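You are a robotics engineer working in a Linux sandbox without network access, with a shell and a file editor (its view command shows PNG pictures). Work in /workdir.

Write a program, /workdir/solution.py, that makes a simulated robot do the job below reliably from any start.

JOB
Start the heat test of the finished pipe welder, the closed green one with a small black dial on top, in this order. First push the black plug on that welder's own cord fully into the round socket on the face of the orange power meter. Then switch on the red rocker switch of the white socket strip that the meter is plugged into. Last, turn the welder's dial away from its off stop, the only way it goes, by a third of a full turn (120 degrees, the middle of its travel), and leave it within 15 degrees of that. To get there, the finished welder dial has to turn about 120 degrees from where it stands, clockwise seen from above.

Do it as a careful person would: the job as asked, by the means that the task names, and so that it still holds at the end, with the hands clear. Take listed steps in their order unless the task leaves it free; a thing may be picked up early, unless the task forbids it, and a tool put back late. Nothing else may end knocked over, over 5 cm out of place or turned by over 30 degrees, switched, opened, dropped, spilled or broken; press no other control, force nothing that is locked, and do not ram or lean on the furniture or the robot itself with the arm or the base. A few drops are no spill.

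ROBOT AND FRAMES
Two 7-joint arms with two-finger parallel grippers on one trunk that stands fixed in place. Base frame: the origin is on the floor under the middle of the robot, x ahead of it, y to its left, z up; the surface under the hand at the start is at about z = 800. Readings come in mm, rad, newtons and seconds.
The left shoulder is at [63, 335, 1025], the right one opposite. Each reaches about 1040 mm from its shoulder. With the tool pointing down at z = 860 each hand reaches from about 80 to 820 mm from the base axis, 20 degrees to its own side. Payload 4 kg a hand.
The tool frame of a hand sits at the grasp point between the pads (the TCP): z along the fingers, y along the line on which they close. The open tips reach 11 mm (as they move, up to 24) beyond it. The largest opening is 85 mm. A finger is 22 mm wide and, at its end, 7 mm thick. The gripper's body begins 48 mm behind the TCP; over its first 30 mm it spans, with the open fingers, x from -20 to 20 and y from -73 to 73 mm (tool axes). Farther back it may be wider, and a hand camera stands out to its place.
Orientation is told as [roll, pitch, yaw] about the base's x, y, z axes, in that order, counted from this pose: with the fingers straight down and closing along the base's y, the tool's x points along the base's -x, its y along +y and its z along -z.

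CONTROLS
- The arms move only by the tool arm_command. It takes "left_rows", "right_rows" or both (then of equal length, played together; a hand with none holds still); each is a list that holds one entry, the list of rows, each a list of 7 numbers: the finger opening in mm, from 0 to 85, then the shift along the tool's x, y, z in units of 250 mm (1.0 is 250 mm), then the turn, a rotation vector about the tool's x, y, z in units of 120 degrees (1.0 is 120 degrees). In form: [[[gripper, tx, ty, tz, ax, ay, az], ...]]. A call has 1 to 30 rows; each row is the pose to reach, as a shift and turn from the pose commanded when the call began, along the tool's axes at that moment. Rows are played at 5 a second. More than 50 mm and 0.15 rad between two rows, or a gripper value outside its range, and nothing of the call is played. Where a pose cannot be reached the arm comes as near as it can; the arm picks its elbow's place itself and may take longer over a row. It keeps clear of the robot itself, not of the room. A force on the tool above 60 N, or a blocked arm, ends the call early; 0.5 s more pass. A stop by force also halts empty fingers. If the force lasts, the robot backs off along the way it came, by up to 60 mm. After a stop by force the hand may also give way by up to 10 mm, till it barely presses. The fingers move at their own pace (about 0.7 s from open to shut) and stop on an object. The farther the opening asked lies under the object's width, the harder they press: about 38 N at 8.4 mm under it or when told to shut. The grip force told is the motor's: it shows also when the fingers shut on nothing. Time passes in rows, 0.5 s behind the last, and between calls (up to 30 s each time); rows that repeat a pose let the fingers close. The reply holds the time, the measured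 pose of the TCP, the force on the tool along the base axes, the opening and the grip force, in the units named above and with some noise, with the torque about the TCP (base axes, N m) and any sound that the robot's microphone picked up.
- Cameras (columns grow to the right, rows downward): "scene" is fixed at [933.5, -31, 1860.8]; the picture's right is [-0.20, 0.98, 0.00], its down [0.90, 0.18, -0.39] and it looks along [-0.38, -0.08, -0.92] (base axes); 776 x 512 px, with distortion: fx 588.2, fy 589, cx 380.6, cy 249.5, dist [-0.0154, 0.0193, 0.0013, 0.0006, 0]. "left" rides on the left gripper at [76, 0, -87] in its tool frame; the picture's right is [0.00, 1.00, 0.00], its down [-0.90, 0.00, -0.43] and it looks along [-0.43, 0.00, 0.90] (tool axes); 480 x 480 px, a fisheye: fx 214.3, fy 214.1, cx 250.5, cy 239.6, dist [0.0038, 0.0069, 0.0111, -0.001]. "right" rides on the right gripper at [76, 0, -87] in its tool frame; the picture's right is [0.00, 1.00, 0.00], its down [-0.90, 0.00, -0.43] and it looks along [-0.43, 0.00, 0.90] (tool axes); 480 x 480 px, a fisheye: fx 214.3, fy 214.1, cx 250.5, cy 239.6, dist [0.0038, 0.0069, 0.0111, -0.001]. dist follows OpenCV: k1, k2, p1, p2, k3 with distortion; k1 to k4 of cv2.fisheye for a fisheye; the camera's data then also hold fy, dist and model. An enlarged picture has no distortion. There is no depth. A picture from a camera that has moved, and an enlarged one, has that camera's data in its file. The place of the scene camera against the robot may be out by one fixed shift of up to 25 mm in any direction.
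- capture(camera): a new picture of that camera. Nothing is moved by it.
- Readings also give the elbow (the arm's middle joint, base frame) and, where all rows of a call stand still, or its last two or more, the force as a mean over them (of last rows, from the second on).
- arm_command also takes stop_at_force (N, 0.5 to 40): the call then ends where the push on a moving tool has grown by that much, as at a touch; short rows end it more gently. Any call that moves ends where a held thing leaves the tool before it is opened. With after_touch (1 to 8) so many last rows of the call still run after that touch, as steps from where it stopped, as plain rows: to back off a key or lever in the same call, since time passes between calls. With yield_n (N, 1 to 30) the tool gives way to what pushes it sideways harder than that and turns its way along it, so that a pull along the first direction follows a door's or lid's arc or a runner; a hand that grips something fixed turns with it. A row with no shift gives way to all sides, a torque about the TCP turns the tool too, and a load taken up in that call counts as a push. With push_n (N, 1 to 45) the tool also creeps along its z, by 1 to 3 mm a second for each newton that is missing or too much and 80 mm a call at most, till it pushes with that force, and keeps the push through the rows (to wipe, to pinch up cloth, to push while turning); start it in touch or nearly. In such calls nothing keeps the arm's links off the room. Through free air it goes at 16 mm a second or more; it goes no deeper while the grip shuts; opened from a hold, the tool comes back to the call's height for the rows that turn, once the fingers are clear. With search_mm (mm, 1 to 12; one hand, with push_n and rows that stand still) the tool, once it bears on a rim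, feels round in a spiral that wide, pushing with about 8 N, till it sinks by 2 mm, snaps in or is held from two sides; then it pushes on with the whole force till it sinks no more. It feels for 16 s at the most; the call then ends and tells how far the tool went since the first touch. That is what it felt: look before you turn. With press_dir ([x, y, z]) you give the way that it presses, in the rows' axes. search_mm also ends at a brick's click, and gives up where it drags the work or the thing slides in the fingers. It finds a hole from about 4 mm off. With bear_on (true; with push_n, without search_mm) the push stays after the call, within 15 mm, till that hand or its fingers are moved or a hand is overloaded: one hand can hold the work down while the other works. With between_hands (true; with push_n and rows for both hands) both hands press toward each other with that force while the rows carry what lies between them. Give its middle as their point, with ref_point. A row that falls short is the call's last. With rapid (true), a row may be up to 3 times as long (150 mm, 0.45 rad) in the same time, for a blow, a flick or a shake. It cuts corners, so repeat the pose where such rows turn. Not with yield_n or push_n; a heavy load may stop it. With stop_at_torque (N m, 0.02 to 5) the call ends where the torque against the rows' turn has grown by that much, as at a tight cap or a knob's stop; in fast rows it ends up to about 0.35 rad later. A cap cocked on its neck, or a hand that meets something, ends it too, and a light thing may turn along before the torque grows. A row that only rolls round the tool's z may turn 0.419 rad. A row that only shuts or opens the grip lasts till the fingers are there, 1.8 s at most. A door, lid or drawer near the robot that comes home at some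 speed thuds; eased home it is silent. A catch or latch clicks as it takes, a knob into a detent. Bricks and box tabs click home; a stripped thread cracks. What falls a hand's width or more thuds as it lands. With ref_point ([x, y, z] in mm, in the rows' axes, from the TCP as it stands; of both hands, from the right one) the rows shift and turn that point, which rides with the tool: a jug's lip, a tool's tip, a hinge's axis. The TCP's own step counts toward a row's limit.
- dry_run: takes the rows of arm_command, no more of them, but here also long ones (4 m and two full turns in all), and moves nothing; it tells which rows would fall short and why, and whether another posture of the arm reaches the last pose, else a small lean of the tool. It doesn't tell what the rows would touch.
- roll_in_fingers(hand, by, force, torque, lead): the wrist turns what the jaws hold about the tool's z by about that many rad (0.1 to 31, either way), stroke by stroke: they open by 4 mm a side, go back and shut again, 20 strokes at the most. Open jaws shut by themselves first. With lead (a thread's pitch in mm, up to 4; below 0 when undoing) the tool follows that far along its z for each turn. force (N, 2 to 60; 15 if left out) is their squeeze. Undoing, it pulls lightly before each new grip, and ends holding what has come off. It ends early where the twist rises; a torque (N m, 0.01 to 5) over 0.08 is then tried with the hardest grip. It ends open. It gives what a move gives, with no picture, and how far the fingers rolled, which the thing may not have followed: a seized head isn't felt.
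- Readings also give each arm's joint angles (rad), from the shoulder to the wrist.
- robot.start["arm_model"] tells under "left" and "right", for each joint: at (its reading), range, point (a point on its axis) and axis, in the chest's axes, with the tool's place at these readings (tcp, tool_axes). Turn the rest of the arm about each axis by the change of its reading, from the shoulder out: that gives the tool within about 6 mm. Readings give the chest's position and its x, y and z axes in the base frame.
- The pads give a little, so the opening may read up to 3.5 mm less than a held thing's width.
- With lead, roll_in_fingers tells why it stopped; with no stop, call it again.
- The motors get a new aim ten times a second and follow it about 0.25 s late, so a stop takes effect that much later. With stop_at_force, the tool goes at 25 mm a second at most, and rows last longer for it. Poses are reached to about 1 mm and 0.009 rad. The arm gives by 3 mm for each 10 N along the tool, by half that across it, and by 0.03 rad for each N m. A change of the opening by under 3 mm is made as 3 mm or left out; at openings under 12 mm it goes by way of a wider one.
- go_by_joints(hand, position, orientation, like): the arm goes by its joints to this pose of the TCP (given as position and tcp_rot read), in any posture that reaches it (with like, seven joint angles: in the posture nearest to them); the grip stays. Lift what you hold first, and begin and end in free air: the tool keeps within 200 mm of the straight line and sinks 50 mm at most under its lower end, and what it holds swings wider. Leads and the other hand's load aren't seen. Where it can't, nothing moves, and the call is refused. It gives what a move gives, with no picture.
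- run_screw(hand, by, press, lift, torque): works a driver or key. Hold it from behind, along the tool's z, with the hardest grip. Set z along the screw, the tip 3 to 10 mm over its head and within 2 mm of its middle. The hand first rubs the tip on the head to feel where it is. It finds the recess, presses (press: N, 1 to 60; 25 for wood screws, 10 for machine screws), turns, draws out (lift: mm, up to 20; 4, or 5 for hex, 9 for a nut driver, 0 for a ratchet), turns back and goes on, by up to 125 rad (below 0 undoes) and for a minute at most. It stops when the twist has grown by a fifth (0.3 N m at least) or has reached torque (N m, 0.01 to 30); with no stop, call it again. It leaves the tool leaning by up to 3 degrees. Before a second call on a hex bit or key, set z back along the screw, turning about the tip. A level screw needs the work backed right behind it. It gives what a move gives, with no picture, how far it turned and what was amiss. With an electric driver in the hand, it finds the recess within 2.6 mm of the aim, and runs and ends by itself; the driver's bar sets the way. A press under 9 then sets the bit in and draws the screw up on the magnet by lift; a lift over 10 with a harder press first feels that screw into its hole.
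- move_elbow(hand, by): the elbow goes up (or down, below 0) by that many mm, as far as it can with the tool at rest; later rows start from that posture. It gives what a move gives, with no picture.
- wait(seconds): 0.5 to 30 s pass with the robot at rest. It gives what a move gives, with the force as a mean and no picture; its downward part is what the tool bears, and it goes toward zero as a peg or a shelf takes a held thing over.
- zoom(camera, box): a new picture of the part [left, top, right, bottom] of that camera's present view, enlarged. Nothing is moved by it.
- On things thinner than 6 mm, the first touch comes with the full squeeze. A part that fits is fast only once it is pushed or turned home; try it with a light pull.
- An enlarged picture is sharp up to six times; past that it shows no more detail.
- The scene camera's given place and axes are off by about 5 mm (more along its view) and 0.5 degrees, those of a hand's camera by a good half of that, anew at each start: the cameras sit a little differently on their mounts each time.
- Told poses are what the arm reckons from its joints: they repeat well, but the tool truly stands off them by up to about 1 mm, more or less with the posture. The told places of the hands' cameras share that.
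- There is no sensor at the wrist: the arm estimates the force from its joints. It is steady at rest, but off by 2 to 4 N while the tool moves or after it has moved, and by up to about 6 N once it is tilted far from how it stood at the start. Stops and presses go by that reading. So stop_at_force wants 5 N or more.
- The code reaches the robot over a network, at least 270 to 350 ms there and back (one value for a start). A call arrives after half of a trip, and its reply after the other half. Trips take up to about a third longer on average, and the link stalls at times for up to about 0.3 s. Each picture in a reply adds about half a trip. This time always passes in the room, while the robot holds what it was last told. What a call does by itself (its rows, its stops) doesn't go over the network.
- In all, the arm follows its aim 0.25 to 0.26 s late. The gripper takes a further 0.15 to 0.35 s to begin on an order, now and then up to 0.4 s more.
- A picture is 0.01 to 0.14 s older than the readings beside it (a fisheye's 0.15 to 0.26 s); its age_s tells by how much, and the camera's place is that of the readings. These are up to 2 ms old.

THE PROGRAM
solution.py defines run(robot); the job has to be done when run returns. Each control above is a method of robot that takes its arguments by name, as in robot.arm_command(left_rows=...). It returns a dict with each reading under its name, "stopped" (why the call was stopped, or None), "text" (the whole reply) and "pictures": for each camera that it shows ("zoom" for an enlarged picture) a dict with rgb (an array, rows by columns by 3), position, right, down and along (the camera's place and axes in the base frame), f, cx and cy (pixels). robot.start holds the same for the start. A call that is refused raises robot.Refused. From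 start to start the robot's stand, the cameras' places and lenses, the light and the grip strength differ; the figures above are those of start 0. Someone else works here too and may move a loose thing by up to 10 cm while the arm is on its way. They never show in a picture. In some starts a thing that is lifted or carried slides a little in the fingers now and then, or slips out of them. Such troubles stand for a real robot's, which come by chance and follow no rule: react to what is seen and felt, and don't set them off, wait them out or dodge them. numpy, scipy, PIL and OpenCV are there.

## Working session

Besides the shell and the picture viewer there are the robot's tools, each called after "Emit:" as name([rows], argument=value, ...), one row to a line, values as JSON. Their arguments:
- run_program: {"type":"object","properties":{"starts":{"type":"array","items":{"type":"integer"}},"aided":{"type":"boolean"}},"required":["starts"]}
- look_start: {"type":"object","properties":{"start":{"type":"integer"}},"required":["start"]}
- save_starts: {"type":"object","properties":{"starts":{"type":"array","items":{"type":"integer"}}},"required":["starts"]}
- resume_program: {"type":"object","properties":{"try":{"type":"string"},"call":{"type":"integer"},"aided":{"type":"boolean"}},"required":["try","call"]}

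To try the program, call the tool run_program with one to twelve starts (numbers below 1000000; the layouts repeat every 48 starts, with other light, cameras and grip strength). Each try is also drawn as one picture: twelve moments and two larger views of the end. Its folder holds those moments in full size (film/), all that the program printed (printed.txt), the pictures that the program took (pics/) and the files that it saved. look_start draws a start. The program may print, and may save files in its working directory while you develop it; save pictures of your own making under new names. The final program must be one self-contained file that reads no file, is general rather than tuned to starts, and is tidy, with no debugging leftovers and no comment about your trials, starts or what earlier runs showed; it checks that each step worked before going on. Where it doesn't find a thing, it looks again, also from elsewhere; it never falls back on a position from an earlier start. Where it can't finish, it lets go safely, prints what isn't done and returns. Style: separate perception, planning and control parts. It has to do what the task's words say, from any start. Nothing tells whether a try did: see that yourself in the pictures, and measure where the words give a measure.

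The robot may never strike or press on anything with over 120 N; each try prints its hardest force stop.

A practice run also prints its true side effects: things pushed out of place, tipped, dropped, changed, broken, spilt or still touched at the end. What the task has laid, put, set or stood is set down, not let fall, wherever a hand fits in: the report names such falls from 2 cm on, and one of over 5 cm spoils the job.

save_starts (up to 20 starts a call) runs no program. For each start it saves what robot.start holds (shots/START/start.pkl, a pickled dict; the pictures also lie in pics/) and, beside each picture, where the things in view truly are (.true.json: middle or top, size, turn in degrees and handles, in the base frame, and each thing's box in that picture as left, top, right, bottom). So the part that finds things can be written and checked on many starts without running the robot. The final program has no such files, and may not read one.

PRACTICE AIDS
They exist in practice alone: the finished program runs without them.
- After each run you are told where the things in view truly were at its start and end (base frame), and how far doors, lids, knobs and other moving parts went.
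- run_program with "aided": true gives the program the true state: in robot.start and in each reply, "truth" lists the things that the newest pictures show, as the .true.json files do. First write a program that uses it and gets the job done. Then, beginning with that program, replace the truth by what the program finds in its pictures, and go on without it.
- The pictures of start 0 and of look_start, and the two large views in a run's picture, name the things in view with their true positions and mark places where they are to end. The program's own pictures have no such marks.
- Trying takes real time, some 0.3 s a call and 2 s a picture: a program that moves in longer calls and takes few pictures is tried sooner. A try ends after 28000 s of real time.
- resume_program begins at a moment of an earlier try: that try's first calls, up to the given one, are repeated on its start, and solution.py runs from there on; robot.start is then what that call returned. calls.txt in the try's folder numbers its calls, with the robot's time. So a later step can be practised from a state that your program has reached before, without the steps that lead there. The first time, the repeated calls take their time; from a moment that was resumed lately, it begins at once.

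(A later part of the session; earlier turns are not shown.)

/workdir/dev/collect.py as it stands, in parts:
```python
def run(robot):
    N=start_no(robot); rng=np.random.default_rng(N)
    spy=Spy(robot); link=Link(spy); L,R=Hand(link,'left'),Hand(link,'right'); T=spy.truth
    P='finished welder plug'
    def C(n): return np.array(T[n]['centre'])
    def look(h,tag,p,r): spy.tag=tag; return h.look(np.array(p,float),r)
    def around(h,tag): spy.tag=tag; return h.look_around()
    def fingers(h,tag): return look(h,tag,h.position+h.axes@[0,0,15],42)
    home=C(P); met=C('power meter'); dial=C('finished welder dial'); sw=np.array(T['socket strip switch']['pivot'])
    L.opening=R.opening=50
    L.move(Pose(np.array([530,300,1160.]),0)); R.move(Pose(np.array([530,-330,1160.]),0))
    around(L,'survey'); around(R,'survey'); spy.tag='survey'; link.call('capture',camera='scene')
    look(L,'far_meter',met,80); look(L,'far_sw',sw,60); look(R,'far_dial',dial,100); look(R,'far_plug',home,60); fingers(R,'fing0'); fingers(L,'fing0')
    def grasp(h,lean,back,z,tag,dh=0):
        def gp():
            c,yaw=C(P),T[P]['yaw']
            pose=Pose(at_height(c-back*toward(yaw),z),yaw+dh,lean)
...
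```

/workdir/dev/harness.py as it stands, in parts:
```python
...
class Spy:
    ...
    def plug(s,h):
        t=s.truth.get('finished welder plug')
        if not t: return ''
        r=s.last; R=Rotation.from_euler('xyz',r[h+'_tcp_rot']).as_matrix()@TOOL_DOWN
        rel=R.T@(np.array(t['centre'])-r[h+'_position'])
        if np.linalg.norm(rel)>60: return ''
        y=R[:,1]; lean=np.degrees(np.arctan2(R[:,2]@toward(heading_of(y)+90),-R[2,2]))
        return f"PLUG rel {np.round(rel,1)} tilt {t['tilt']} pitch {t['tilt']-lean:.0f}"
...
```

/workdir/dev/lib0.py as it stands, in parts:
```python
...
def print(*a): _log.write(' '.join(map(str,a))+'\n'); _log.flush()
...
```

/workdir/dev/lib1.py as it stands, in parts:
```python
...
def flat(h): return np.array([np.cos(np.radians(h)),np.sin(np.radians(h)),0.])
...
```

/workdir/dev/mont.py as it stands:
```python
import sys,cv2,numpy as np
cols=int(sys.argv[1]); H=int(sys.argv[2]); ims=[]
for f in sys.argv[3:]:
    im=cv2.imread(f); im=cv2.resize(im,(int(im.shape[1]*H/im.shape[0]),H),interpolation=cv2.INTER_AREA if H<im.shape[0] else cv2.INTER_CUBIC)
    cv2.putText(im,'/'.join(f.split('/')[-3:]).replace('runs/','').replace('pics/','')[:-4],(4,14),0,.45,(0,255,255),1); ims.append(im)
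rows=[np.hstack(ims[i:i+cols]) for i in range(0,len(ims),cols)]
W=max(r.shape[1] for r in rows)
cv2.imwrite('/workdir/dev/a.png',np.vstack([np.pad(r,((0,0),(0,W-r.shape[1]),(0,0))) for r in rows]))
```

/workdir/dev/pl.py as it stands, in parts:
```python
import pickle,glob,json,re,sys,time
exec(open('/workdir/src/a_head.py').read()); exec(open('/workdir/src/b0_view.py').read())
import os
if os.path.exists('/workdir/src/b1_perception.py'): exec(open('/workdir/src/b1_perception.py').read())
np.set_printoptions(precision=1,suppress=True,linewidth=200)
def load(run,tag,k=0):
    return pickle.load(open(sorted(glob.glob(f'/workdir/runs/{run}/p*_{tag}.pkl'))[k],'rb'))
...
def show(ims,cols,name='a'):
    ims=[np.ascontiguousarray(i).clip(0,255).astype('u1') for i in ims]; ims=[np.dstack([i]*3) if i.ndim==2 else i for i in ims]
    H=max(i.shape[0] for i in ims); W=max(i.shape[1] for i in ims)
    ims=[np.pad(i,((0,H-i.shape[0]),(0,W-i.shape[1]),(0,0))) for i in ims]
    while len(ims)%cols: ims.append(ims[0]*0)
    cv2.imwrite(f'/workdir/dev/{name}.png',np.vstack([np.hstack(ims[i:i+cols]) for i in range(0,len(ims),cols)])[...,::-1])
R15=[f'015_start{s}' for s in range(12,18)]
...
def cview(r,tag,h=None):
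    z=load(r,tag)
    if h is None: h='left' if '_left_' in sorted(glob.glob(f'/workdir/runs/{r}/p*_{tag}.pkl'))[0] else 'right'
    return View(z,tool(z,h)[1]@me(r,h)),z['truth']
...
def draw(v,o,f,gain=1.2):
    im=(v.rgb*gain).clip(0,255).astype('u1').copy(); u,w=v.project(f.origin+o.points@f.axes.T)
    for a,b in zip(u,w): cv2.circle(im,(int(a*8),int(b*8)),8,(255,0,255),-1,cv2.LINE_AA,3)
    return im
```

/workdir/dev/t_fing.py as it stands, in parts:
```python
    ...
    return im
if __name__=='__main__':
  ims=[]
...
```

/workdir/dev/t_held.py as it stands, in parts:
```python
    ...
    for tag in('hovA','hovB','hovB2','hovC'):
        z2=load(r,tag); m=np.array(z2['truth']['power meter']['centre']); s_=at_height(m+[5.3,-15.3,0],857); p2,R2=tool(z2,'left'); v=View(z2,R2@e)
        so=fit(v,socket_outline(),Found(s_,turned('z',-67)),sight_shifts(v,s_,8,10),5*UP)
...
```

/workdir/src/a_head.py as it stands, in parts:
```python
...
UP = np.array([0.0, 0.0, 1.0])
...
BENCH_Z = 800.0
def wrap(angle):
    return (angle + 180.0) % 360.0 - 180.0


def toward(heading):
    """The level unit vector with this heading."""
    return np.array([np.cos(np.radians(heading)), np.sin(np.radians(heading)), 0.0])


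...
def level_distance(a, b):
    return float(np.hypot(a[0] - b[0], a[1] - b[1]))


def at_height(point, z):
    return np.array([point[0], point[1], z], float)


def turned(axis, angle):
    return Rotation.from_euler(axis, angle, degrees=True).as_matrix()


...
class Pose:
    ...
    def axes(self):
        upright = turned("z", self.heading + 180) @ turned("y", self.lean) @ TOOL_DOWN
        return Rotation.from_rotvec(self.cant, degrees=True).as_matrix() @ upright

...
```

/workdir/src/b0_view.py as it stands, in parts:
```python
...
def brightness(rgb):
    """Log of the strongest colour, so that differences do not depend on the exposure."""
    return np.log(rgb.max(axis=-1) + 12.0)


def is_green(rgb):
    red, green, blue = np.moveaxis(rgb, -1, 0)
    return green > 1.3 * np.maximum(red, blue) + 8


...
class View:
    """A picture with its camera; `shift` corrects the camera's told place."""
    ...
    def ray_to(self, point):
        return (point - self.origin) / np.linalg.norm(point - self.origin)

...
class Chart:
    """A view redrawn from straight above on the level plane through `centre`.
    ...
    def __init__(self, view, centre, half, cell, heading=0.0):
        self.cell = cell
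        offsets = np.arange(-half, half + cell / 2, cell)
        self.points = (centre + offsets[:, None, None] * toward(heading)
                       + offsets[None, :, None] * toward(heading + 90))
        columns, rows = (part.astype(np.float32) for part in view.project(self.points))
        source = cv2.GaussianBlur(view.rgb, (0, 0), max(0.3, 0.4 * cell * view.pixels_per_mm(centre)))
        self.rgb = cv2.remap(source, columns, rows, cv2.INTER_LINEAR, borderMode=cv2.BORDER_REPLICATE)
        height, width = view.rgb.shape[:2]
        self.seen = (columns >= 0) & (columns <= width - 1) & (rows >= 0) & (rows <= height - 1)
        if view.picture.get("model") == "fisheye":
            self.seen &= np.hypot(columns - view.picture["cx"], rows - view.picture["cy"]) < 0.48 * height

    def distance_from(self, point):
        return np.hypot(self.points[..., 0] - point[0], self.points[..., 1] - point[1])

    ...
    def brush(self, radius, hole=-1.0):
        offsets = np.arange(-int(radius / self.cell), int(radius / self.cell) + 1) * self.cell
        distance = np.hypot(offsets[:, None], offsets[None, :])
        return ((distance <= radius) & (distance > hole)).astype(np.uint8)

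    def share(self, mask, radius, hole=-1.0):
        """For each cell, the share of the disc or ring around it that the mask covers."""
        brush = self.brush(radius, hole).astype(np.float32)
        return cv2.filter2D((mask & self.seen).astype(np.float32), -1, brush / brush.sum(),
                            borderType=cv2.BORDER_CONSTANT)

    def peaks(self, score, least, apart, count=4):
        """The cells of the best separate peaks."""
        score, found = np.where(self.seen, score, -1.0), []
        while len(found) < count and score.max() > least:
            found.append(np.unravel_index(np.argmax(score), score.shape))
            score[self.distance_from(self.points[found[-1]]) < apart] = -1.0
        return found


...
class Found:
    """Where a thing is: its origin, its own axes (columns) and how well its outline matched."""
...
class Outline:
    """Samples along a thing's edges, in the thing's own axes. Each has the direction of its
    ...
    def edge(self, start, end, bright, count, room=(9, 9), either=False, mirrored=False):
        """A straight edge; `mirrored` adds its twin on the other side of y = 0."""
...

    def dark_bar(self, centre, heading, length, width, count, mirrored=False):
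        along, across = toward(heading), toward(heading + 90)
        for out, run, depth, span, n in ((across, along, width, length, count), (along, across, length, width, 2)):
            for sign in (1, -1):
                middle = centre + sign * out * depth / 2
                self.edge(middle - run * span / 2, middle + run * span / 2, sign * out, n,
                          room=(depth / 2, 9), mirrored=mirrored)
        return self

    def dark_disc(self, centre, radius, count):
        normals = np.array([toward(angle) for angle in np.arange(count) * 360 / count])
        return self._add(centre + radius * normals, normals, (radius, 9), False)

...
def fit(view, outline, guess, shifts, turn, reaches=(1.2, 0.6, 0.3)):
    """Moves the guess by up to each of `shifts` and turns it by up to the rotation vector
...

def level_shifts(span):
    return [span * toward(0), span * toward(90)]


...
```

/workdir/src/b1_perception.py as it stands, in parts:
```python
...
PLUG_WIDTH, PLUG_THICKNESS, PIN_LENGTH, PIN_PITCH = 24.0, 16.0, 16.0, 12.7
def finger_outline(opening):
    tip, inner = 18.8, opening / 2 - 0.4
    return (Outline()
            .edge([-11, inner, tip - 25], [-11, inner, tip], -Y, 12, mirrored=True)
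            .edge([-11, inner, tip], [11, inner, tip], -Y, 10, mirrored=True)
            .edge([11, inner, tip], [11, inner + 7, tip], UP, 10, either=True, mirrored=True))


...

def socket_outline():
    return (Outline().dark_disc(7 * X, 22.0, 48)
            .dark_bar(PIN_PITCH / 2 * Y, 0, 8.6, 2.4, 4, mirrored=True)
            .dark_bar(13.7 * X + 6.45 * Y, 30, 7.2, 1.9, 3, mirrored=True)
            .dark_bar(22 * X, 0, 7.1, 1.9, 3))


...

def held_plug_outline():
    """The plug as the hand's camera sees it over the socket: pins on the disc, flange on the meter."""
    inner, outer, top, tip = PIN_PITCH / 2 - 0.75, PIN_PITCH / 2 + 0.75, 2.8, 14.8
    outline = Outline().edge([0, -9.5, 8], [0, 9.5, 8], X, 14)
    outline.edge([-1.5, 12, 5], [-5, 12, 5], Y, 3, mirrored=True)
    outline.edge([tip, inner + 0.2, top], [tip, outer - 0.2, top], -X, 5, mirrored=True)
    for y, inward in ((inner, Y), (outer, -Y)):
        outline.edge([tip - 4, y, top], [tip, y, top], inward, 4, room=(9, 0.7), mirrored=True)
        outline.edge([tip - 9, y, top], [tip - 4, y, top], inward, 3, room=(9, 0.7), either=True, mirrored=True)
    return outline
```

View /workdir/dev/a.png

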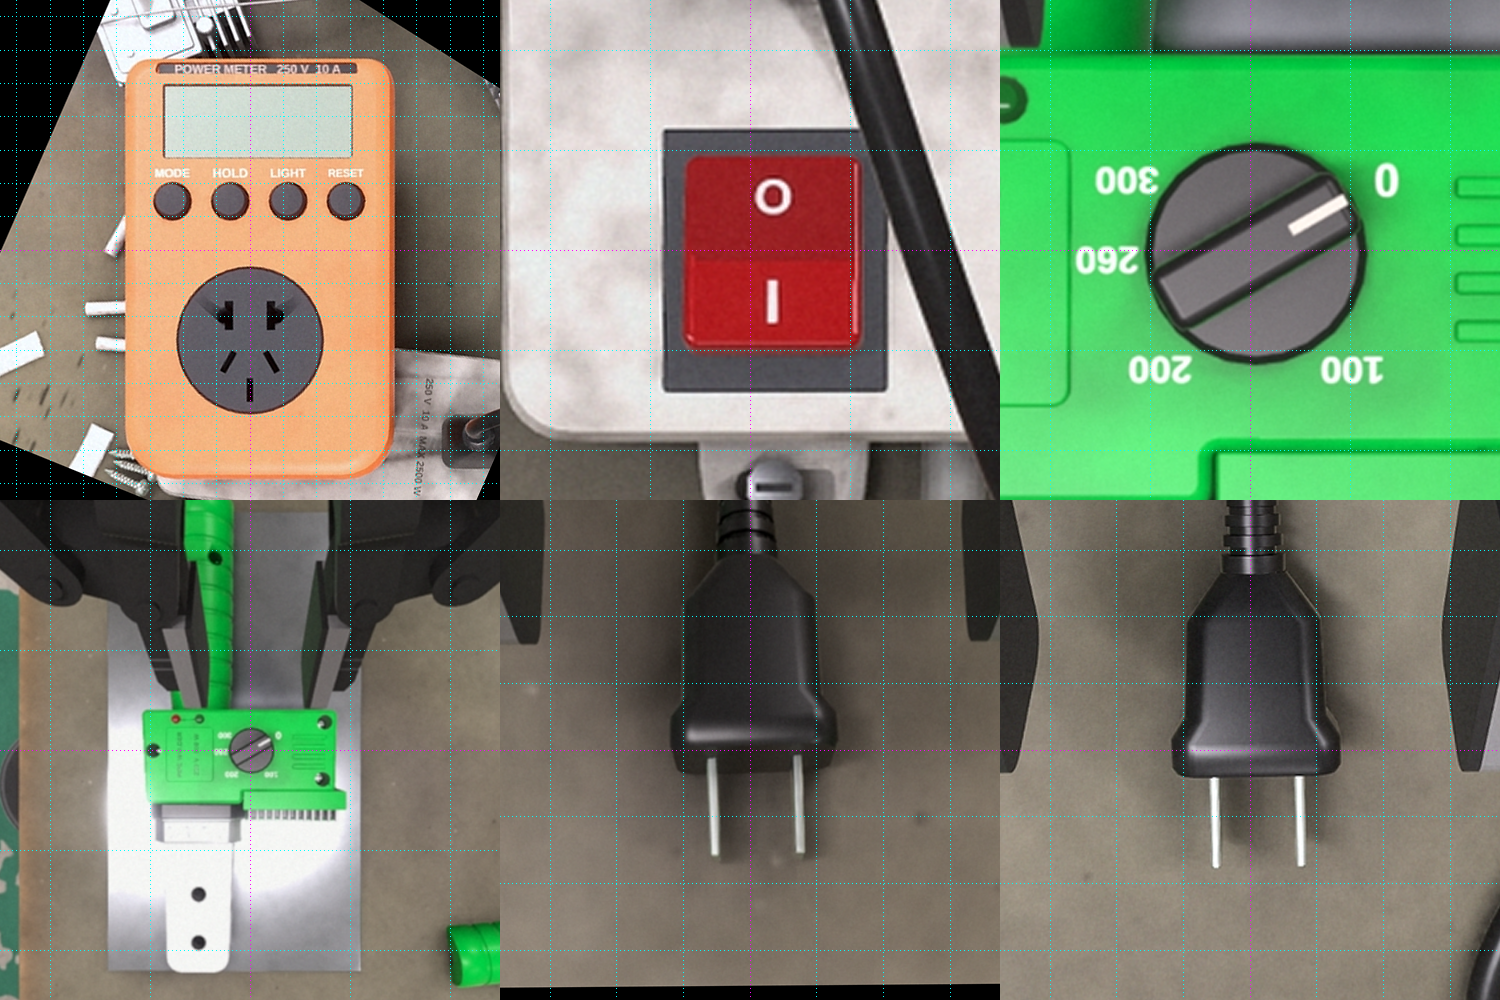

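```bash
cd /workdir; python - <<'E'
s=open('src/b0_view.py').read()
s=s.replace('''        self.cell = cell
        offsets''','''        self.cell, self.sight = cell, view.ray_to(centre)
        offsets''')
s=s.replace('''    def peaks(self''','''    def match(self, outline, step):
        """For each cell, how well the outline's edges fit there at best, and at which heading."""
        slopes = np.array(np.gradient(cv2.GaussianBlur(brightness(self.rgb), (0, 0), 0.9)))
        slopes *= self.seen / (np.hypot(*slopes) + 0.05)
        best, headings = np.full(self.seen.shape, -1.0), np.zeros(self.seen.shape)
        for heading in np.arange(0, 360, step):
            points, normals = (part @ turned("z", heading).T for part in (outline.points, outline.normals))
            cells = np.round((points - points[:, 2:] * self.sight / self.sight[2])[:, :2] / self.cell).astype(int)
            half, score = np.abs(cells).max(), 0.0
            for axis in (0, 1):
                kernel = np.zeros((2 * half + 1, 2 * half + 1), np.float32)
                np.add.at(kernel, tuple((cells + half).T), normals[:, axis] / len(points))
                score = score + cv2.filter2D(slopes[axis], -1, kernel, borderType=cv2.BORDER_CONSTANT)
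            headings[score > best] = heading
            best = np.maximum(best, score)
        return best, headings

    def peaks(self''')
s=s.replace('''    def dark_bar(self, centre, heading, length, width, count, mirrored=False):
        along, across = toward(heading), toward(heading + 90)
        for out, run, depth, span, n in ((across, along, width, length, count), (along, across, length, width, 2)):
            for sign in (1, -1):
                middle = centre + sign * out * depth / 2
                self.edge(middle - run * span / 2, middle + run * span / 2, sign * out, n,
                          room=(depth / 2, 9), mirrored=mirrored)
        return self
''','''    def bar(self, centre, heading, length, width, counts, dark=True, mirrored=False):
        """A level rectangle; `counts` are the samples on each long and each short side."""
        along, across = toward(heading), toward(heading + 90)
        for out, run, depth, span, count in zip((across, along), (along, across), (width, length),
                                                (length, width), counts):
            for sign in (1, -1):
                middle = centre + sign * out * depth / 2
                self.edge(middle - run * span / 2, middle + run * span / 2, sign * out * (1 if dark else -1),
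                          count, room=(depth / 2, 9) if dark else (9, depth / 2), mirrored=mirrored)
        return self
''')
s+='''

def find(view, outline, near, radius, cell):
    """The best level placing of the outline within the radius of a point, at that point's height."""
    chart = Chart(view, near, radius + np.abs(outline.points).max() * 1.3, cell)
    score, headings = chart.match(outline, 4)
    best = np.unravel_index(np.argmax(np.where(chart.distance_from(near) <= radius, score, -1)), score.shape)
    guess = Found(chart.points[best], turned("z", headings[best]))
    return fit(view, outline, guess, level_shifts(2 * cell), 4 * UP, (cell, cell / 2))
'''
open('src/b0_view.py','w').write(s)
s=open('src/b1_perception.py').read()
i=s.index('def socket_outline'); j=s.index('def held_plug_outline')
s=s[:i]+'''def socket_outline(keys=False):
    """The meter's face; origin between the two flat-pin slots, x away from the display."""
    outline = (Outline().dark_disc(7 * X, 22.0, 48)
               .bar(PIN_PITCH / 2 * Y, 0, 8.6, 2.4, (4, 2), mirrored=True)
               .bar(13.7 * X + 6.45 * Y, 30, 7.2, 1.9, (3, 2), mirrored=True)
               .bar(22 * X, 0, 7.1, 1.9, (3, 2)))
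    for y in (-23.3, -6.0, 11.4, 28.7) if keys else ():
        outline.dark_disc(np.array([-34.7, y, 0]), 5.6, 8)
    return outline


def rocker_outline():
    return Outline().bar(0 * X, 0, 26.2, 22.4, (12, 10)).bar(1.5 * UP, 0, 19.8, 17.5, (8, 6), dark=False)


def welder_outline():
    """The welder's top; origin under the dial, x toward the heating plate."""
    outline = Outline().dark_disc(3 * UP, 11.1, 30)
    for x, y in ((0, -48.5), (-14, 36.5), (14.5, 36)):
        outline.dark_disc(np.array([x, y, 0]), 3.6, 10)
    return outline


def pointer_outline():
    return Outline().bar(7.6 * X, 0, 6.2, 1.2, (10, 2), dark=False)


def plug_outline(front_z=0.0, pins=True):
    """The lying plug; origin in the middle of its face, x along the pins."""
    outline = Outline().edge([0, -10, front_z], [0, 10, front_z], X, 8)
    side = [(-1, 12), (-6.5, 12), (-10, 10.2), (-22, 9.6), (-29, 4.6), (-42, 3.5)]
    for (x0, y0), (x1, y1) in zip(side, side[1:]):
        outline.edge([x0, y0, 0], [x1, y1, 0], Y, int((x0 - x1) / 2.5) + 1, room=(y1, 9), mirrored=True)
    if pins:
        for offset, inward in ((-0.75, Y), (0.75, -Y)):
            y = PIN_PITCH / 2 + offset
            outline.edge([5, y, 3], [15, y, 3], inward, 5, room=(9, 0.7), mirrored=True)
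        outline.edge([15.6, 6, 2], [15.6, 6.7, 2], -X, 2, mirrored=True)
    return outline


'''+s[j:]
s+='''

def find_plug(view, near, radius):
    rough = find(view, plug_outline(), near, radius, 0.8)
    from_behind = view.ray_to(rough.origin) @ rough.axes[:, 0] > 0
    return fit(view, plug_outline(7.0 if from_behind else -7.0), rough,
               [6 * rough.axes[:, 0], 1.5 * rough.axes[:, 1]], 4 * UP, (0.8, 0.4))
'''
open('src/b1_perception.py','w').write(s)
E
cat > dev/t_plug.py <<'E'
exec(open('/workdir/dev/pl.py').read())
ims=[]
for r in R15:
    msg=r[4:]
    for tag in('far_plug','r_high','r_low','r_laid','l_high','l_low'):
        v,T=cview(r,tag); t=T['finished welder plug']; c=np.array(t['centre']); face=at_height(c+12*toward(t['yaw']),808); t0=time.time()
        f=find_plug(v,face+[9,-7,0],30)
        msg+=f" | {tag} {f.score:.2f} {(f.axes.T@(f.origin-face))[:2]} {wrap(f.heading-t['yaw']):.0f}"
        if r==R15[1]: ims.append(draw(v,plug_outline(),f))
    print(msg, f'{time.time()-t0:.1f}s')
show(ims,3)
E
python dev/t_plug.py
```

```text
start12 | far_plug 0.77 [-0.2 -2. ] 2 | r_high 0.66 [ 0.9 -0.6] 2 | r_low 0.61 [ 0.8 -0.1] 2 | r_laid 0.69 [ 0.7 -0.5] 0 | l_high 0.62 [ 3.5 -0.2] 0 | l_low 0.64 [ 3.3 -0.1] 1 0.7s
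start13 | far_plug 0.75 [2.7 0.2] 2 | r_high 0.73 [2.8 0.4] 2 | r_low 0.61 [1.8 0.2] 2 | r_laid 0.72 [ 2.1 -0.9] 1 | l_high 0.52 [ 2.3 -0.2] 1 | l_low 0.64 [ 1.7 -0.5] 2 0.7s
start14 | far_plug 0.65 [-0.6  0.5] 2 | r_high 0.64 [0.6 0.9] 2 | r_low 0.60 [0.5 0.7] 2 | r_laid 0.67 [0.7 0.5] 1 | l_high 0.68 [2.7 1.5] 1 | l_low 0.66 [2.2 1. ] 1 0.7s
start15 | far_plug 0.70 [-1.7  1.9] 2 | r_high 0.66 [1.3 1. ] 2 | r_low 0.60 [1.7 1.4] 2 | r_laid 0.70 [ 0.9 -0.1] 1 | l_high 0.63 [ 1.  -1.1] 1 | l_low 0.64 [ 0.5 -0.7] 1 0.7s
start16 | far_plug 0.74 [-1.9  5.2] 2 | r_high 0.65 [-0.6  2. ] 2 | r_low 0.60 [-0.7  1.2] 2 | r_laid 0.68 [-0.4  2. ] 1 | l_high 0.62 [4.2 1.1] 1 | l_low 0.62 [3.2 0.7] 1 0.7s
start17 | far_plug 0.76 [-0.5 -0.1] 2 | r_high 0.67 [ 1. -0.] 2 | r_low 0.60 [ 0.3 -0.3] 2 | r_laid 0.70 [0.1 0. ] 1 | l_high 0.67 [0.1 0.2] 1 | l_low 0.64 [0.8 0.5] 1 0.7s
```

```bash
cd /workdir; python - <<'E'
s=open('src/b1_perception.py').read()
s=s.replace('''            .edge([-11, inner, tip], [11, inner, tip], -Y, 10, mirrored=True)
            .edge([11, inner, tip], [11, inner + 7, tip], UP''','''            .edge([-9, inner, tip], [9, inner, tip], -Y, 10, mirrored=True)
            .edge([9.7, inner, tip], [9.7, inner + 7, tip], UP''')
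s+='''

BENCH_MIDDLE = np.array([600.0, 0.0, BENCH_Z])
PLUG_Z, SOCKET_Z, ROCKER_Z, WELDER_Z, DIAL_Z = (BENCH_Z + h for h in (8.0, 57.0, 25.0, 46.0, 57.0))


def bench_chart(view, z):
    return Chart(view, at_height(BENCH_MIDDLE, z), 640, 2.0)


def ringed_spots(view, z, core, core_radius, ring, ring_radii):
    """(score, point) of places where one colour lies inside a ring of another."""
    chart = bench_chart(view, z)
    score = chart.share(core(chart.rgb), core_radius) * chart.share(ring(chart.rgb), *ring_radii)
    return [(score[cell], chart.points[cell]) for cell in chart.peaks(score, 0.3, 30)]


def meter_spots(view):
    return ringed_spots(view, SOCKET_Z, is_grey, 18, is_orange, (34, 26))


def dial_spots(view):
    return ringed_spots(view, WELDER_Z + 4, lambda rgb: ~is_green(rgb), 9, is_green, (22, 14))


def rocker_spots(view):
    return ringed_spots(view, ROCKER_Z, is_red, 7, is_grey, (24, 14))


def cord_gaps(chart, dial):
    """For each cell, how much bare bench lies on the best way to it along cords from the welder."""
    image = brightness(chart.rgb)
    thin_and_dark = cv2.morphologyEx(image, cv2.MORPH_BLACKHAT, chart.brush(16))
    cost = chart.cell * (0.02 + np.clip(1 - thin_and_dark / 0.3, 0, 1) ** 2)
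    cost[~chart.seen] = chart.cell
    _, labels = cv2.connectedComponents((is_green(chart.rgb) & chart.seen).astype(np.uint8))
    around_dial = labels[(chart.distance_from(dial) < 40) & (labels > 0)]
    welder = (chart.distance_from(dial) < 20) | (np.isin(labels, around_dial) & (chart.distance_from(dial) < 180))
    index = np.arange(cost.size).reshape(cost.shape)
    starts = np.tile(index[:-1, 1:-1].ravel(), 4)
    ends = np.concatenate([part.ravel() for part in (index[1:, 1:-1], index[:-1, 2:], index[1:, 2:], index[1:, :-2])])
    lengths = np.repeat([1, 1, 2 ** 0.5, 2 ** 0.5], len(starts) // 4)
    graph = coo_matrix((lengths * (cost.flat[starts] + cost.flat[ends]) / 2, (starts, ends)), (cost.size,) * 2)
    return dijkstra(graph.tocsr(), False, index[welder], min_only=True).reshape(cost.shape)


def plug_spots(view, dial):
    """(gap in the cord from the welder, point) of everything that is shaped like a plug."""
    chart = bench_chart(view, PLUG_Z)
    score, headings = chart.match(plug_outline(pins=False), 10)
    gaps = cord_gaps(chart, dial)
    spots = []
    for cell in chart.peaks(score, 0.4, 35, 12):
        body = chart.points[cell] - 15 * toward(headings[cell])
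        spots.append((gaps[chart.distance_from(body) < 25].min(), chart.points[cell], score[cell], headings[cell]))
    return spots
'''
open('src/b1_perception.py','w').write(s)
E
cat > dev/t_spots.py <<'E'
exec(open('/workdir/dev/pl.py').read())
def rep(v,T,name):
    met=np.array(T['power meter']['centre'])+[8,-21.7,0] if 'power meter' in T else None; out=name
    for fn,p in((meter_spots,met),(dial_spots,T.get('finished welder dial',{}).get('centre')),(rocker_spots,T.get('socket strip switch',{}).get('centre'))):
        out+=' | '+fn.__name__[:4]+' '+' '.join(f"{s:.2f}@{level_distance(q,p):.0f}" if p is not None else f'{s:.2f}?' for s,q in fn(v))
    if 'finished welder dial' in T and 'finished welder plug' in T:
        t0=time.time(); sp=plug_spots(v,np.array(T['finished welder dial']['centre'])); p=np.array(T['finished welder plug']['centre'])+[12,0,0]
        out+=' | plug '+' '.join(f"g{g:.0f}/{s:.2f}@{level_distance(q,p):.0f}" for g,q,s,h in sorted(sp,key=lambda a:a[0])[:5])+f' n={len(sp)} {time.time()-t0:.1f}s'
    print(out)
if __name__=='__main__':
  for r in R15:
    for tag in('right_survey','left_survey','scene_survey'):
        z=load(r,tag); rep(View(z),z['truth'],r[9:]+' '+tag[:5])
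E
python dev/t_spots.py
```

```text
12 right | mete 0.33@73 0.33@82 0.31@90 | dial 1.00@4 0.71@635 0.57@40 0.57@214 | rock  | plug g0/0.67@158 g9/0.69@352 g10/0.66@353 g60/0.69@564 g69/0.62@252 n=12 1.7s
12 left_ | mete 1.00@2 0.54@62 0.48@190 0.36@146 | dial 0.62@689 0.57@681 0.50@983 0.42@720 | rock 0.76@3 0.55@331 0.35@335 0.31@341 | plug g153/0.65@342 g193/0.68@272 g195/0.66@361 g205/0.71@611 g209/0.66@648 n=12 1.5s
12 scene | mete 1.00@5 0.52@65 0.48@190 0.40@148 | dial 0.91@11 0.74@674 0.57@245 0.57@26 | rock 0.98@10 0.46@212 0.37@165 0.35@137 | plug g0/0.72@153 g8/0.69@353 g9/0.68@353 g9/0.70@449 g12/0.69@491 n=12 1.6s
13 right | mete 0.92@4 0.61@72 0.57@92 0.34@66 | dial 0.90@5 0.78@641 0.59@225 0.57@28 | rock  | plug g0/0.66@230 g12/0.69@472 g23/0.72@355 g24/0.71@353 g70/0.68@255 n=12 1.6s
13 left_ | mete 1.00@2 0.53@61 0.43@185 0.36@143 | dial 0.67@686 0.53@674 0.42@633 0.37@348 | rock 1.00@4 0.52@333 0.45@379 0.35@345 | plug g219/0.66@604 g226/0.67@787 g227/0.64@853 g229/0.66@918 g230/0.67@470 n=12 1.7s
13 scene | mete 1.00@9 0.52@70 0.37@154 0.36@192 | dial 0.96@6 0.74@682 0.58@248 0.56@40 | rock 0.98@6 0.43@163 0.37@217 | plug g0/0.71@144 g13/0.69@357 g13/0.68@359 g22/0.72@10 g25/0.67@342 n=12 1.6s
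14 right | mete 0.48@90 0.35@10 0.34@68 0.33@64 | dial 0.81@2 0.74@639 0.63@654 0.59@218 | rock  | plug g14/0.64@459 g18/0.69@359 g18/0.69@357 g27/0.65@498 g30/0.64@5 n=12 1.6s
14 left_ | mete 1.00@1 0.53@62 0.32@55 0.31@67 | dial 0.69@681 0.59@673 0.45@714 0.38@339 | rock 1.00@4 | plug g74/0.72@235 g89/0.71@350 g95/0.71@29 g136/0.71@268 g138/0.67@356 n=12 1.6s
14 scene | mete 1.00@6 0.52@69 0.37@122 0.34@178 | dial 0.97@10 0.78@668 0.60@242 0.55@22 | rock 1.00@7 | plug g34/0.68@7 g56/0.66@345 g81/0.67@508 g110/0.69@647 g113/0.67@649 n=12 1.6s
15 right | mete 0.34@68 0.31@66 | dial 0.94@2 0.89@645 0.71@662 0.57@219 | rock  | plug g9/0.66@355 g11/0.64@357 g61/0.67@565 g62/0.64@259 g65/0.66@360 n=12 1.6s
15 left_ | mete 1.00@3 0.58@60 0.33@55 0.33@180 | dial 0.65@681 0.58@674 0.45@714 0.40@627 | rock 0.95@4 | plug g162/0.66@263 g163/0.68@354 g173/0.70@607 g176/0.73@793 g177/0.73@476 n=12 1.5s
15 scene | mete 1.00@6 0.51@66 0.34@58 0.33@61 | dial 0.96@8 0.80@679 0.59@236 0.58@1021 | rock 0.99@2 0.49@229 0.32@127 | plug g0/0.66@157 g1/0.70@315 g4/0.66@358 g4/0.73@443 g13/0.66@9 n=12 1.5s
16 right | mete  | dial 0.94@5 0.79@644 0.61@663 0.58@217 | rock  | plug g0/0.65@87 g9/0.70@353 g10/0.67@355 g59/0.62@261 g61/0.64@361 n=12 1.6s
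16 left_ | mete 0.96@2 0.60@61 0.32@55 0.32@58 | dial 0.68@683 0.57@673 0.50@950 0.43@717 | rock 0.99@6 | plug g121/0.64@344 g158/0.66@259 g160/0.67@351 g171/0.75@606 g173/0.67@519 n=12 1.7s
16 scene | mete 1.00@12 0.52@76 0.47@201 0.37@53 | dial 0.91@6 0.77@685 0.59@237 0.58@1015 | rock 0.98@10 0.43@224 | plug g0/0.64@234 g29/0.70@335 g31/0.73@472 g81/0.65@355 g84/0.66@653 n=12 1.6s
17 right | mete 0.58@91 0.52@1 0.34@69 0.33@143 | dial 0.95@2 0.75@639 0.66@651 0.59@222 | rock  | plug g9/0.68@351 g10/0.67@349 g27/0.65@469 g31/0.65@458 g65/0.66@347 n=12 1.6s
17 left_ | mete 1.00@2 0.57@62 0.41@191 0.33@60 | dial 0.64@687 0.59@680 0.42@732 0.39@632 | rock 1.00@7 0.49@340 0.37@344 0.34@360 | plug g114/0.66@351 g159/0.67@263 g160/0.68@353 g162/0.66@370 g169/0.74@606 n=12 1.6s
17 scene | mete 1.00@18 0.51@79 0.48@202 0.37@158 | dial 0.98@11 0.76@685 0.60@40 0.57@246 | rock 0.98@15 0.37@165 0.35@211 | plug g5/0.78@444 g33/0.75@14 g88/0.68@331 g89/0.69@427 g96/0.69@458 n=12 1.6s
```

```bash
cd /workdir; python - <<'E'
exec(open('/workdir/dev/pl.py').read())
ims=[];b=[]
for r,tag in((R15[0],'right_survey'),(R15[3],'right_survey'),(R15[4],'scene_survey')):
    z=load(r,tag); v=View(z); ch=bench_chart(v,PLUG_Z); im=brightness(ch.rgb); bh=cv2.morphologyEx(im,cv2.MORPH_BLACKHAT,ch.brush(16))
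    ims.append(cv2.resize((ch.rgb*ch.seen[...,None])[150:500,30:420],None,fx=1.4,fy=1.4)); b.append(cv2.resize((bh*300)[150:500,30:420],None,fx=1.4,fy=1.4))
show(ims+b,3)
E
```

```text
(no output)
```

View /workdir/dev/a.png

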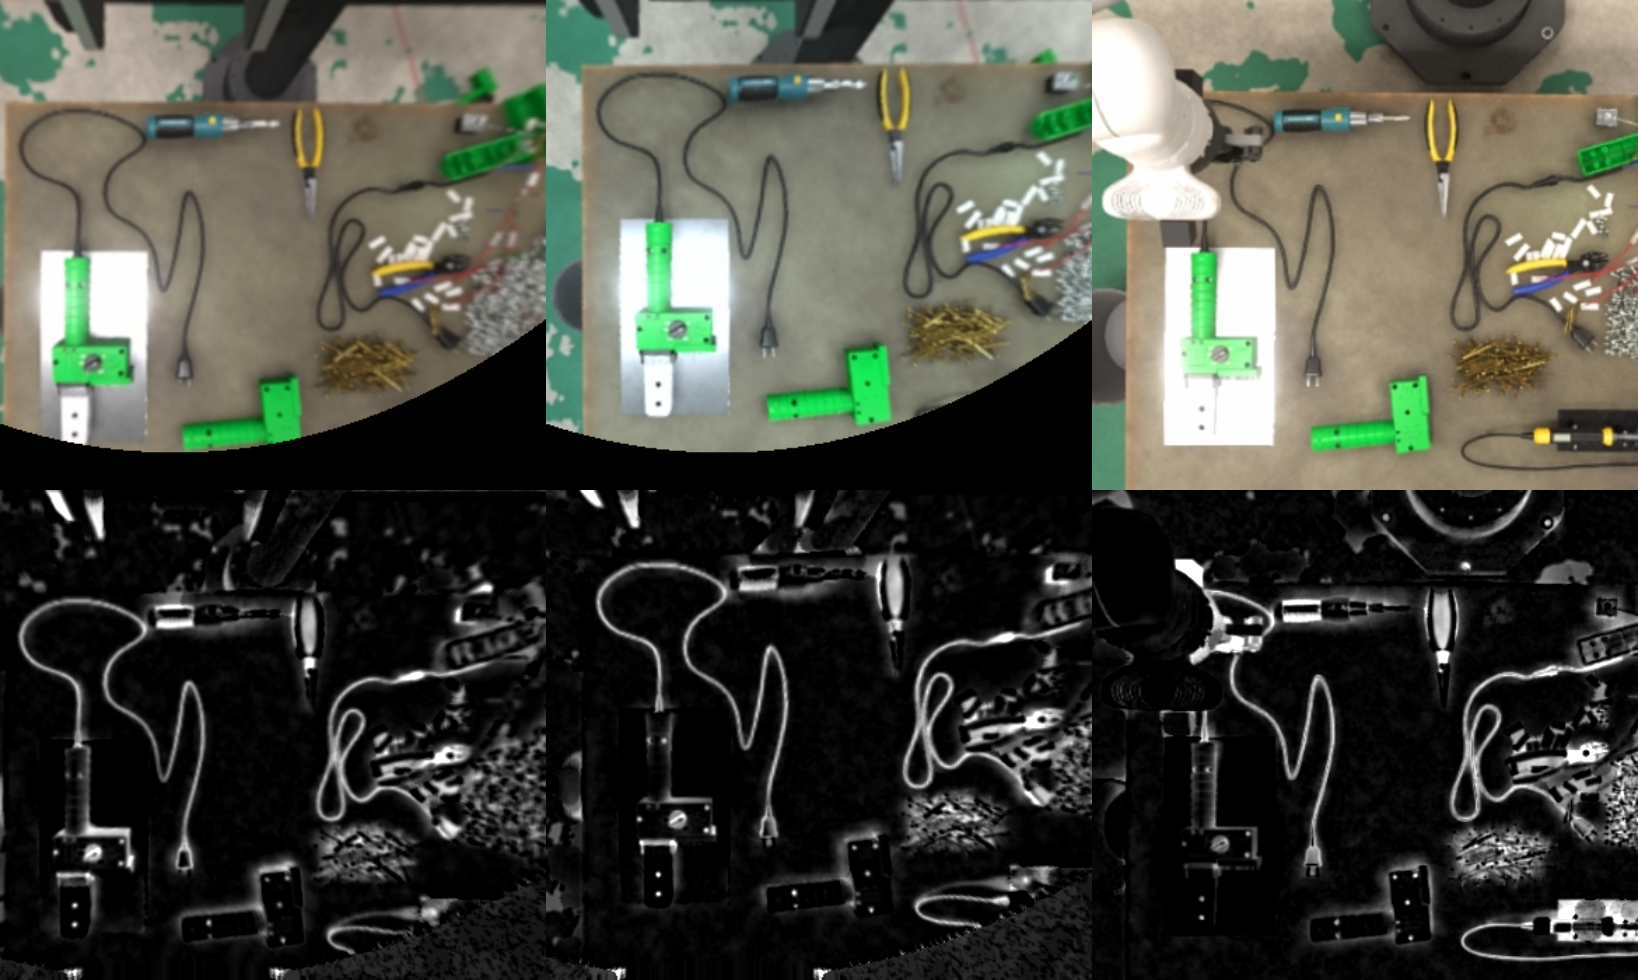

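```bash
cd /workdir; python - <<'E'
s=open('src/b0_view.py').read()
s=s.replace('''def level_shifts''','''def rate(view, outline, found, reach):
    """How well the outline lies on the picture's edges at this placing."""
    return fit(view, outline, found, [reach / 2 * axis for axis in found.axes.T[:2]], np.zeros(3), (reach,)).score


def level_shifts''')
open('src/b0_view.py','w').write(s)
s=open('src/b1_perception.py').read()
i=s.index('def plug_outline'); j=s.index('def held_plug_outline')
s=s[:i]+'''def body_outline(front_z=0.0):
    """The lying plug's body; origin in the middle of its face, x along the pins."""
    outline = Outline().edge([0, -10, front_z], [0, 10, front_z], X, 8)
    side = [(-1, 12), (-6.5, 12), (-10, 10.2), (-22, 9.6), (-29, 4.6), (-42, 3.5)]
    for (x0, y0), (x1, y1) in zip(side, side[1:]):
        outline.edge([x0, y0, 0], [x1, y1, 0], Y, int((x0 - x1) / 2.5) + 1, room=(y1, 9), mirrored=True)
    return outline


def with_pins(outline):
    for y, inward in ((PIN_PITCH / 2 - 0.75, Y), (PIN_PITCH / 2 + 0.75, -Y)):
        outline.edge([5, y, 3], [15, y, 3], inward, 5, room=(9, 0.7), mirrored=True)
    return outline.edge([15.6, 6, 2], [15.6, 6.7, 2], -X, 2, mirrored=True)


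'''+s[j:]
i=s.index('def find_plug'); j=s.index('BENCH_MIDDLE =')
s=s[:i]+'''def find_plug(view, near, radius):
    rough = find(view, with_pins(body_outline()), near, radius, 0.8)
    front_z = 7.0 if view.ray_to(rough.origin) @ rough.axes[:, 0] > 0 else -7.0
    plug = fit(view, with_pins(body_outline(front_z)), rough,
               [6 * rough.axes[:, 0], 1.5 * rough.axes[:, 1]], 4 * UP, (0.8, 0.4))
    return plug, rate(view, body_outline(front_z), plug, 0.8), rate(view, with_pins(Outline()), plug, 0.6)


'''+s[j:]
open('src/b1_perception.py','w').write(s)
E
cat > dev/t_plug.py <<'E'
exec(open('/workdir/dev/pl.py').read())
for r in R15:
    msg=r[4:]
    for tag in('far_plug','r_high','r_low','r_laid','l_high','l_low'):
        v,T=cview(r,tag); t=T['finished welder plug']; c=np.array(t['centre']); face=at_height(c+12*toward(t['yaw']),808); t0=time.time()
        f,b,p=find_plug(v,face+[39,-27,0],80)
        msg+=f" | {tag} {b:.2f} {p:.2f} {level_distance(f.origin,face):.0f}"
    print(msg, f'{time.time()-t0:.1f}s'); msg='   neg'
    for tag in('far_meter','far_sw','far_dial','meter_on','dial_wide','sw_top','right_fing1'):
        v,T=cview(r,tag,'right' if tag=='right_fing1' else None); a=v.axes[2]; c=v.origin+a*(808-v.origin[2])/a[2]
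        f,b,p=find_plug(v,c,80); msg+=f" | {tag} {b:.2f} {p:.2f}"
    print(msg)
E
python dev/t_plug.py
```

```text
start12 | far_plug 0.81 0.81 2 | r_high 0.74 0.87 1 | r_low 0.52 0.92 0 | r_laid 0.71 0.91 0 | l_high 0.72 0.77 2 | l_low 0.72 0.82 2 1.2s
   neg | far_meter 0.02 0.00 | far_sw 0.01 0.00 | far_dial 0.36 0.07 | meter_on 0.21 0.20 | dial_wide 0.38 0.09 | sw_top 0.52 0.01 | right_fing1 0.22 0.40
start13 | far_plug 0.84 0.94 2 | r_high 0.77 0.92 2 | r_low 0.52 0.93 1 | r_laid 0.73 0.93 1 | l_high 0.64 0.64 1 | l_low 0.74 0.80 1 1.2s
   neg | far_meter 0.39 0.01 | far_sw 0.03 0.14 | far_dial 0.24 0.33 | meter_on 0.12 0.08 | dial_wide 0.46 0.06 | sw_top 0.50 0.17 | right_fing1 0.24 0.39
start14 | far_plug 0.74 0.89 1 | r_high 0.72 0.84 1 | r_low 0.48 0.91 1 | r_laid 0.68 0.89 1 | l_high 0.81 0.77 2 | l_low 0.76 0.78 1 1.0s
   neg | far_meter 0.32 0.13 | far_sw 0.25 0.02 | far_dial 0.02 0.02 | meter_on 0.12 0.03 | dial_wide 0.35 0.03 | sw_top 0.50 0.17 | right_fing1 0.24 0.38
start15 | far_plug 0.74 0.89 2 | r_high 0.71 0.91 1 | r_low 0.48 0.93 1 | r_laid 0.70 0.93 0 | l_high 0.74 0.72 2 | l_low 0.75 0.78 2 1.1s
   neg | far_meter 0.21 0.13 | far_sw 0.16 0.20 | far_dial 0.00 0.00 | meter_on 0.10 0.09 | dial_wide 0.38 0.03 | sw_top 0.44 0.36 | right_fing1 0.46 0.11
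start16 | far_plug 0.76 0.79 6 | r_high 0.73 0.86 2 | r_low 0.53 0.90 2 | r_laid 0.71 0.89 3 | l_high 0.75 0.73 3 | l_low 0.74 0.75 2 1.1s
   neg | far_meter 0.03 0.06 | far_sw 0.21 0.10 | far_dial 0.00 0.00 | meter_on 0.11 0.09 | dial_wide 0.35 0.03 | sw_top 0.49 0.18 | right_fing1 0.21 0.39
start17 | far_plug 0.82 0.90 1 | r_high 0.71 0.91 1 | r_low 0.51 0.94 1 | r_laid 0.70 0.93 1 | l_high 0.75 0.80 2 | l_low 0.74 0.81 2 1.0s
   neg | far_meter 0.31 0.01 | far_sw 0.00 0.01 | far_dial 0.23 0.16 | meter_on 0.22 0.00 | dial_wide 0.43 0.11 | sw_top 0.42 0.37 | right_fing1 0.25 0.38
```

```bash
cd /workdir; python dev/mont.py 5 320 runs/015_start1{2,3,4,6,7}/p*_seated.png runs/015_start13/p*_meter_{off,on,end}.png runs/015_start1{2,4}/p*_meter_end.png runs/015_start13/p*_{sw_on,dial_wide,dial_wide2,dial_top2}.png runs/015_start12/p*_dial_wide2.png; for s in 3 4 5 6; do grep -A0 -h "search_mm" runs/015_start1$s/log.txt | cut -c1-700; done
```

```text
47 left 10 t 77.3 [503.5, 304.9, 889.9] F [-1.7, -0.6, 1.0] w 24.1 J [-0.79, 0.65, -0.48, 1.98, -0.77, 0.74, -0.95] {'push_n': 45, 'search_mm': 4} ['left_mean force: [-2.07, 1.97, 15.49]', 'the left tool went since the first touch: [-3.1, 2.1, -19.2]', 'heard: snap', 'stopped in row 10 (left hand): it sank and bears again, or is held from two sides; the commanded pose is now the measured one']
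47 left 10 t 86.3 [502.3, 354.1, 884.6] F [-0.5, -1.1, 0.6] w 24.1 J [-0.39, 0.71, 0.34, 1.94, -1.16, 1.28, -0.48] {'push_n': 45, 'search_mm': 4} ['left_mean force: [0.78, -0.28, 9.54]', 'the left tool went since the first touch: [-1.6, -0.2, -17.5]', 'heard: snap', 'stopped in row 10 (left hand): it sank and bears again, or is held from two sides; the commanded pose is now the measured one']
47 left 10 t 76.1 [554.1, 351.6, 888.9] F [-2.5, -1.7, 0.5] w 24.0 J [-0.32, 0.61, 0.12, 1.74, -0.81, 0.99, -1.01] {'push_n': 45, 'search_mm': 4} ['left_mean force: [-3.1, -0.77, 10.94]', 'the left tool went since the first touch: [-0.8, -0.5, -16.2]', 'heard: snap', 'stopped in row 10 (left hand): it sank and bears again, or is held from two sides; the commanded pose is now the measured one']
47 left 10 t 80.1 [603.7, 353.9, 891.3] F [0.6, -2.8, 2.4] w 24.1 J [-0.5, 0.75, -0.08, 1.6, -0.86, 1.04, -0.98] {'push_n': 45, 'search_mm': 4} ['left_mean force: [-0.49, -0.79, 15.78]', 'the left tool went since the first touch: [-1.4, 0.6, -18.5]', 'heard: snap', 'stopped in row 10 (left hand): it sank and bears again, or is held from two sides; the commanded pose is now the measured one']
```

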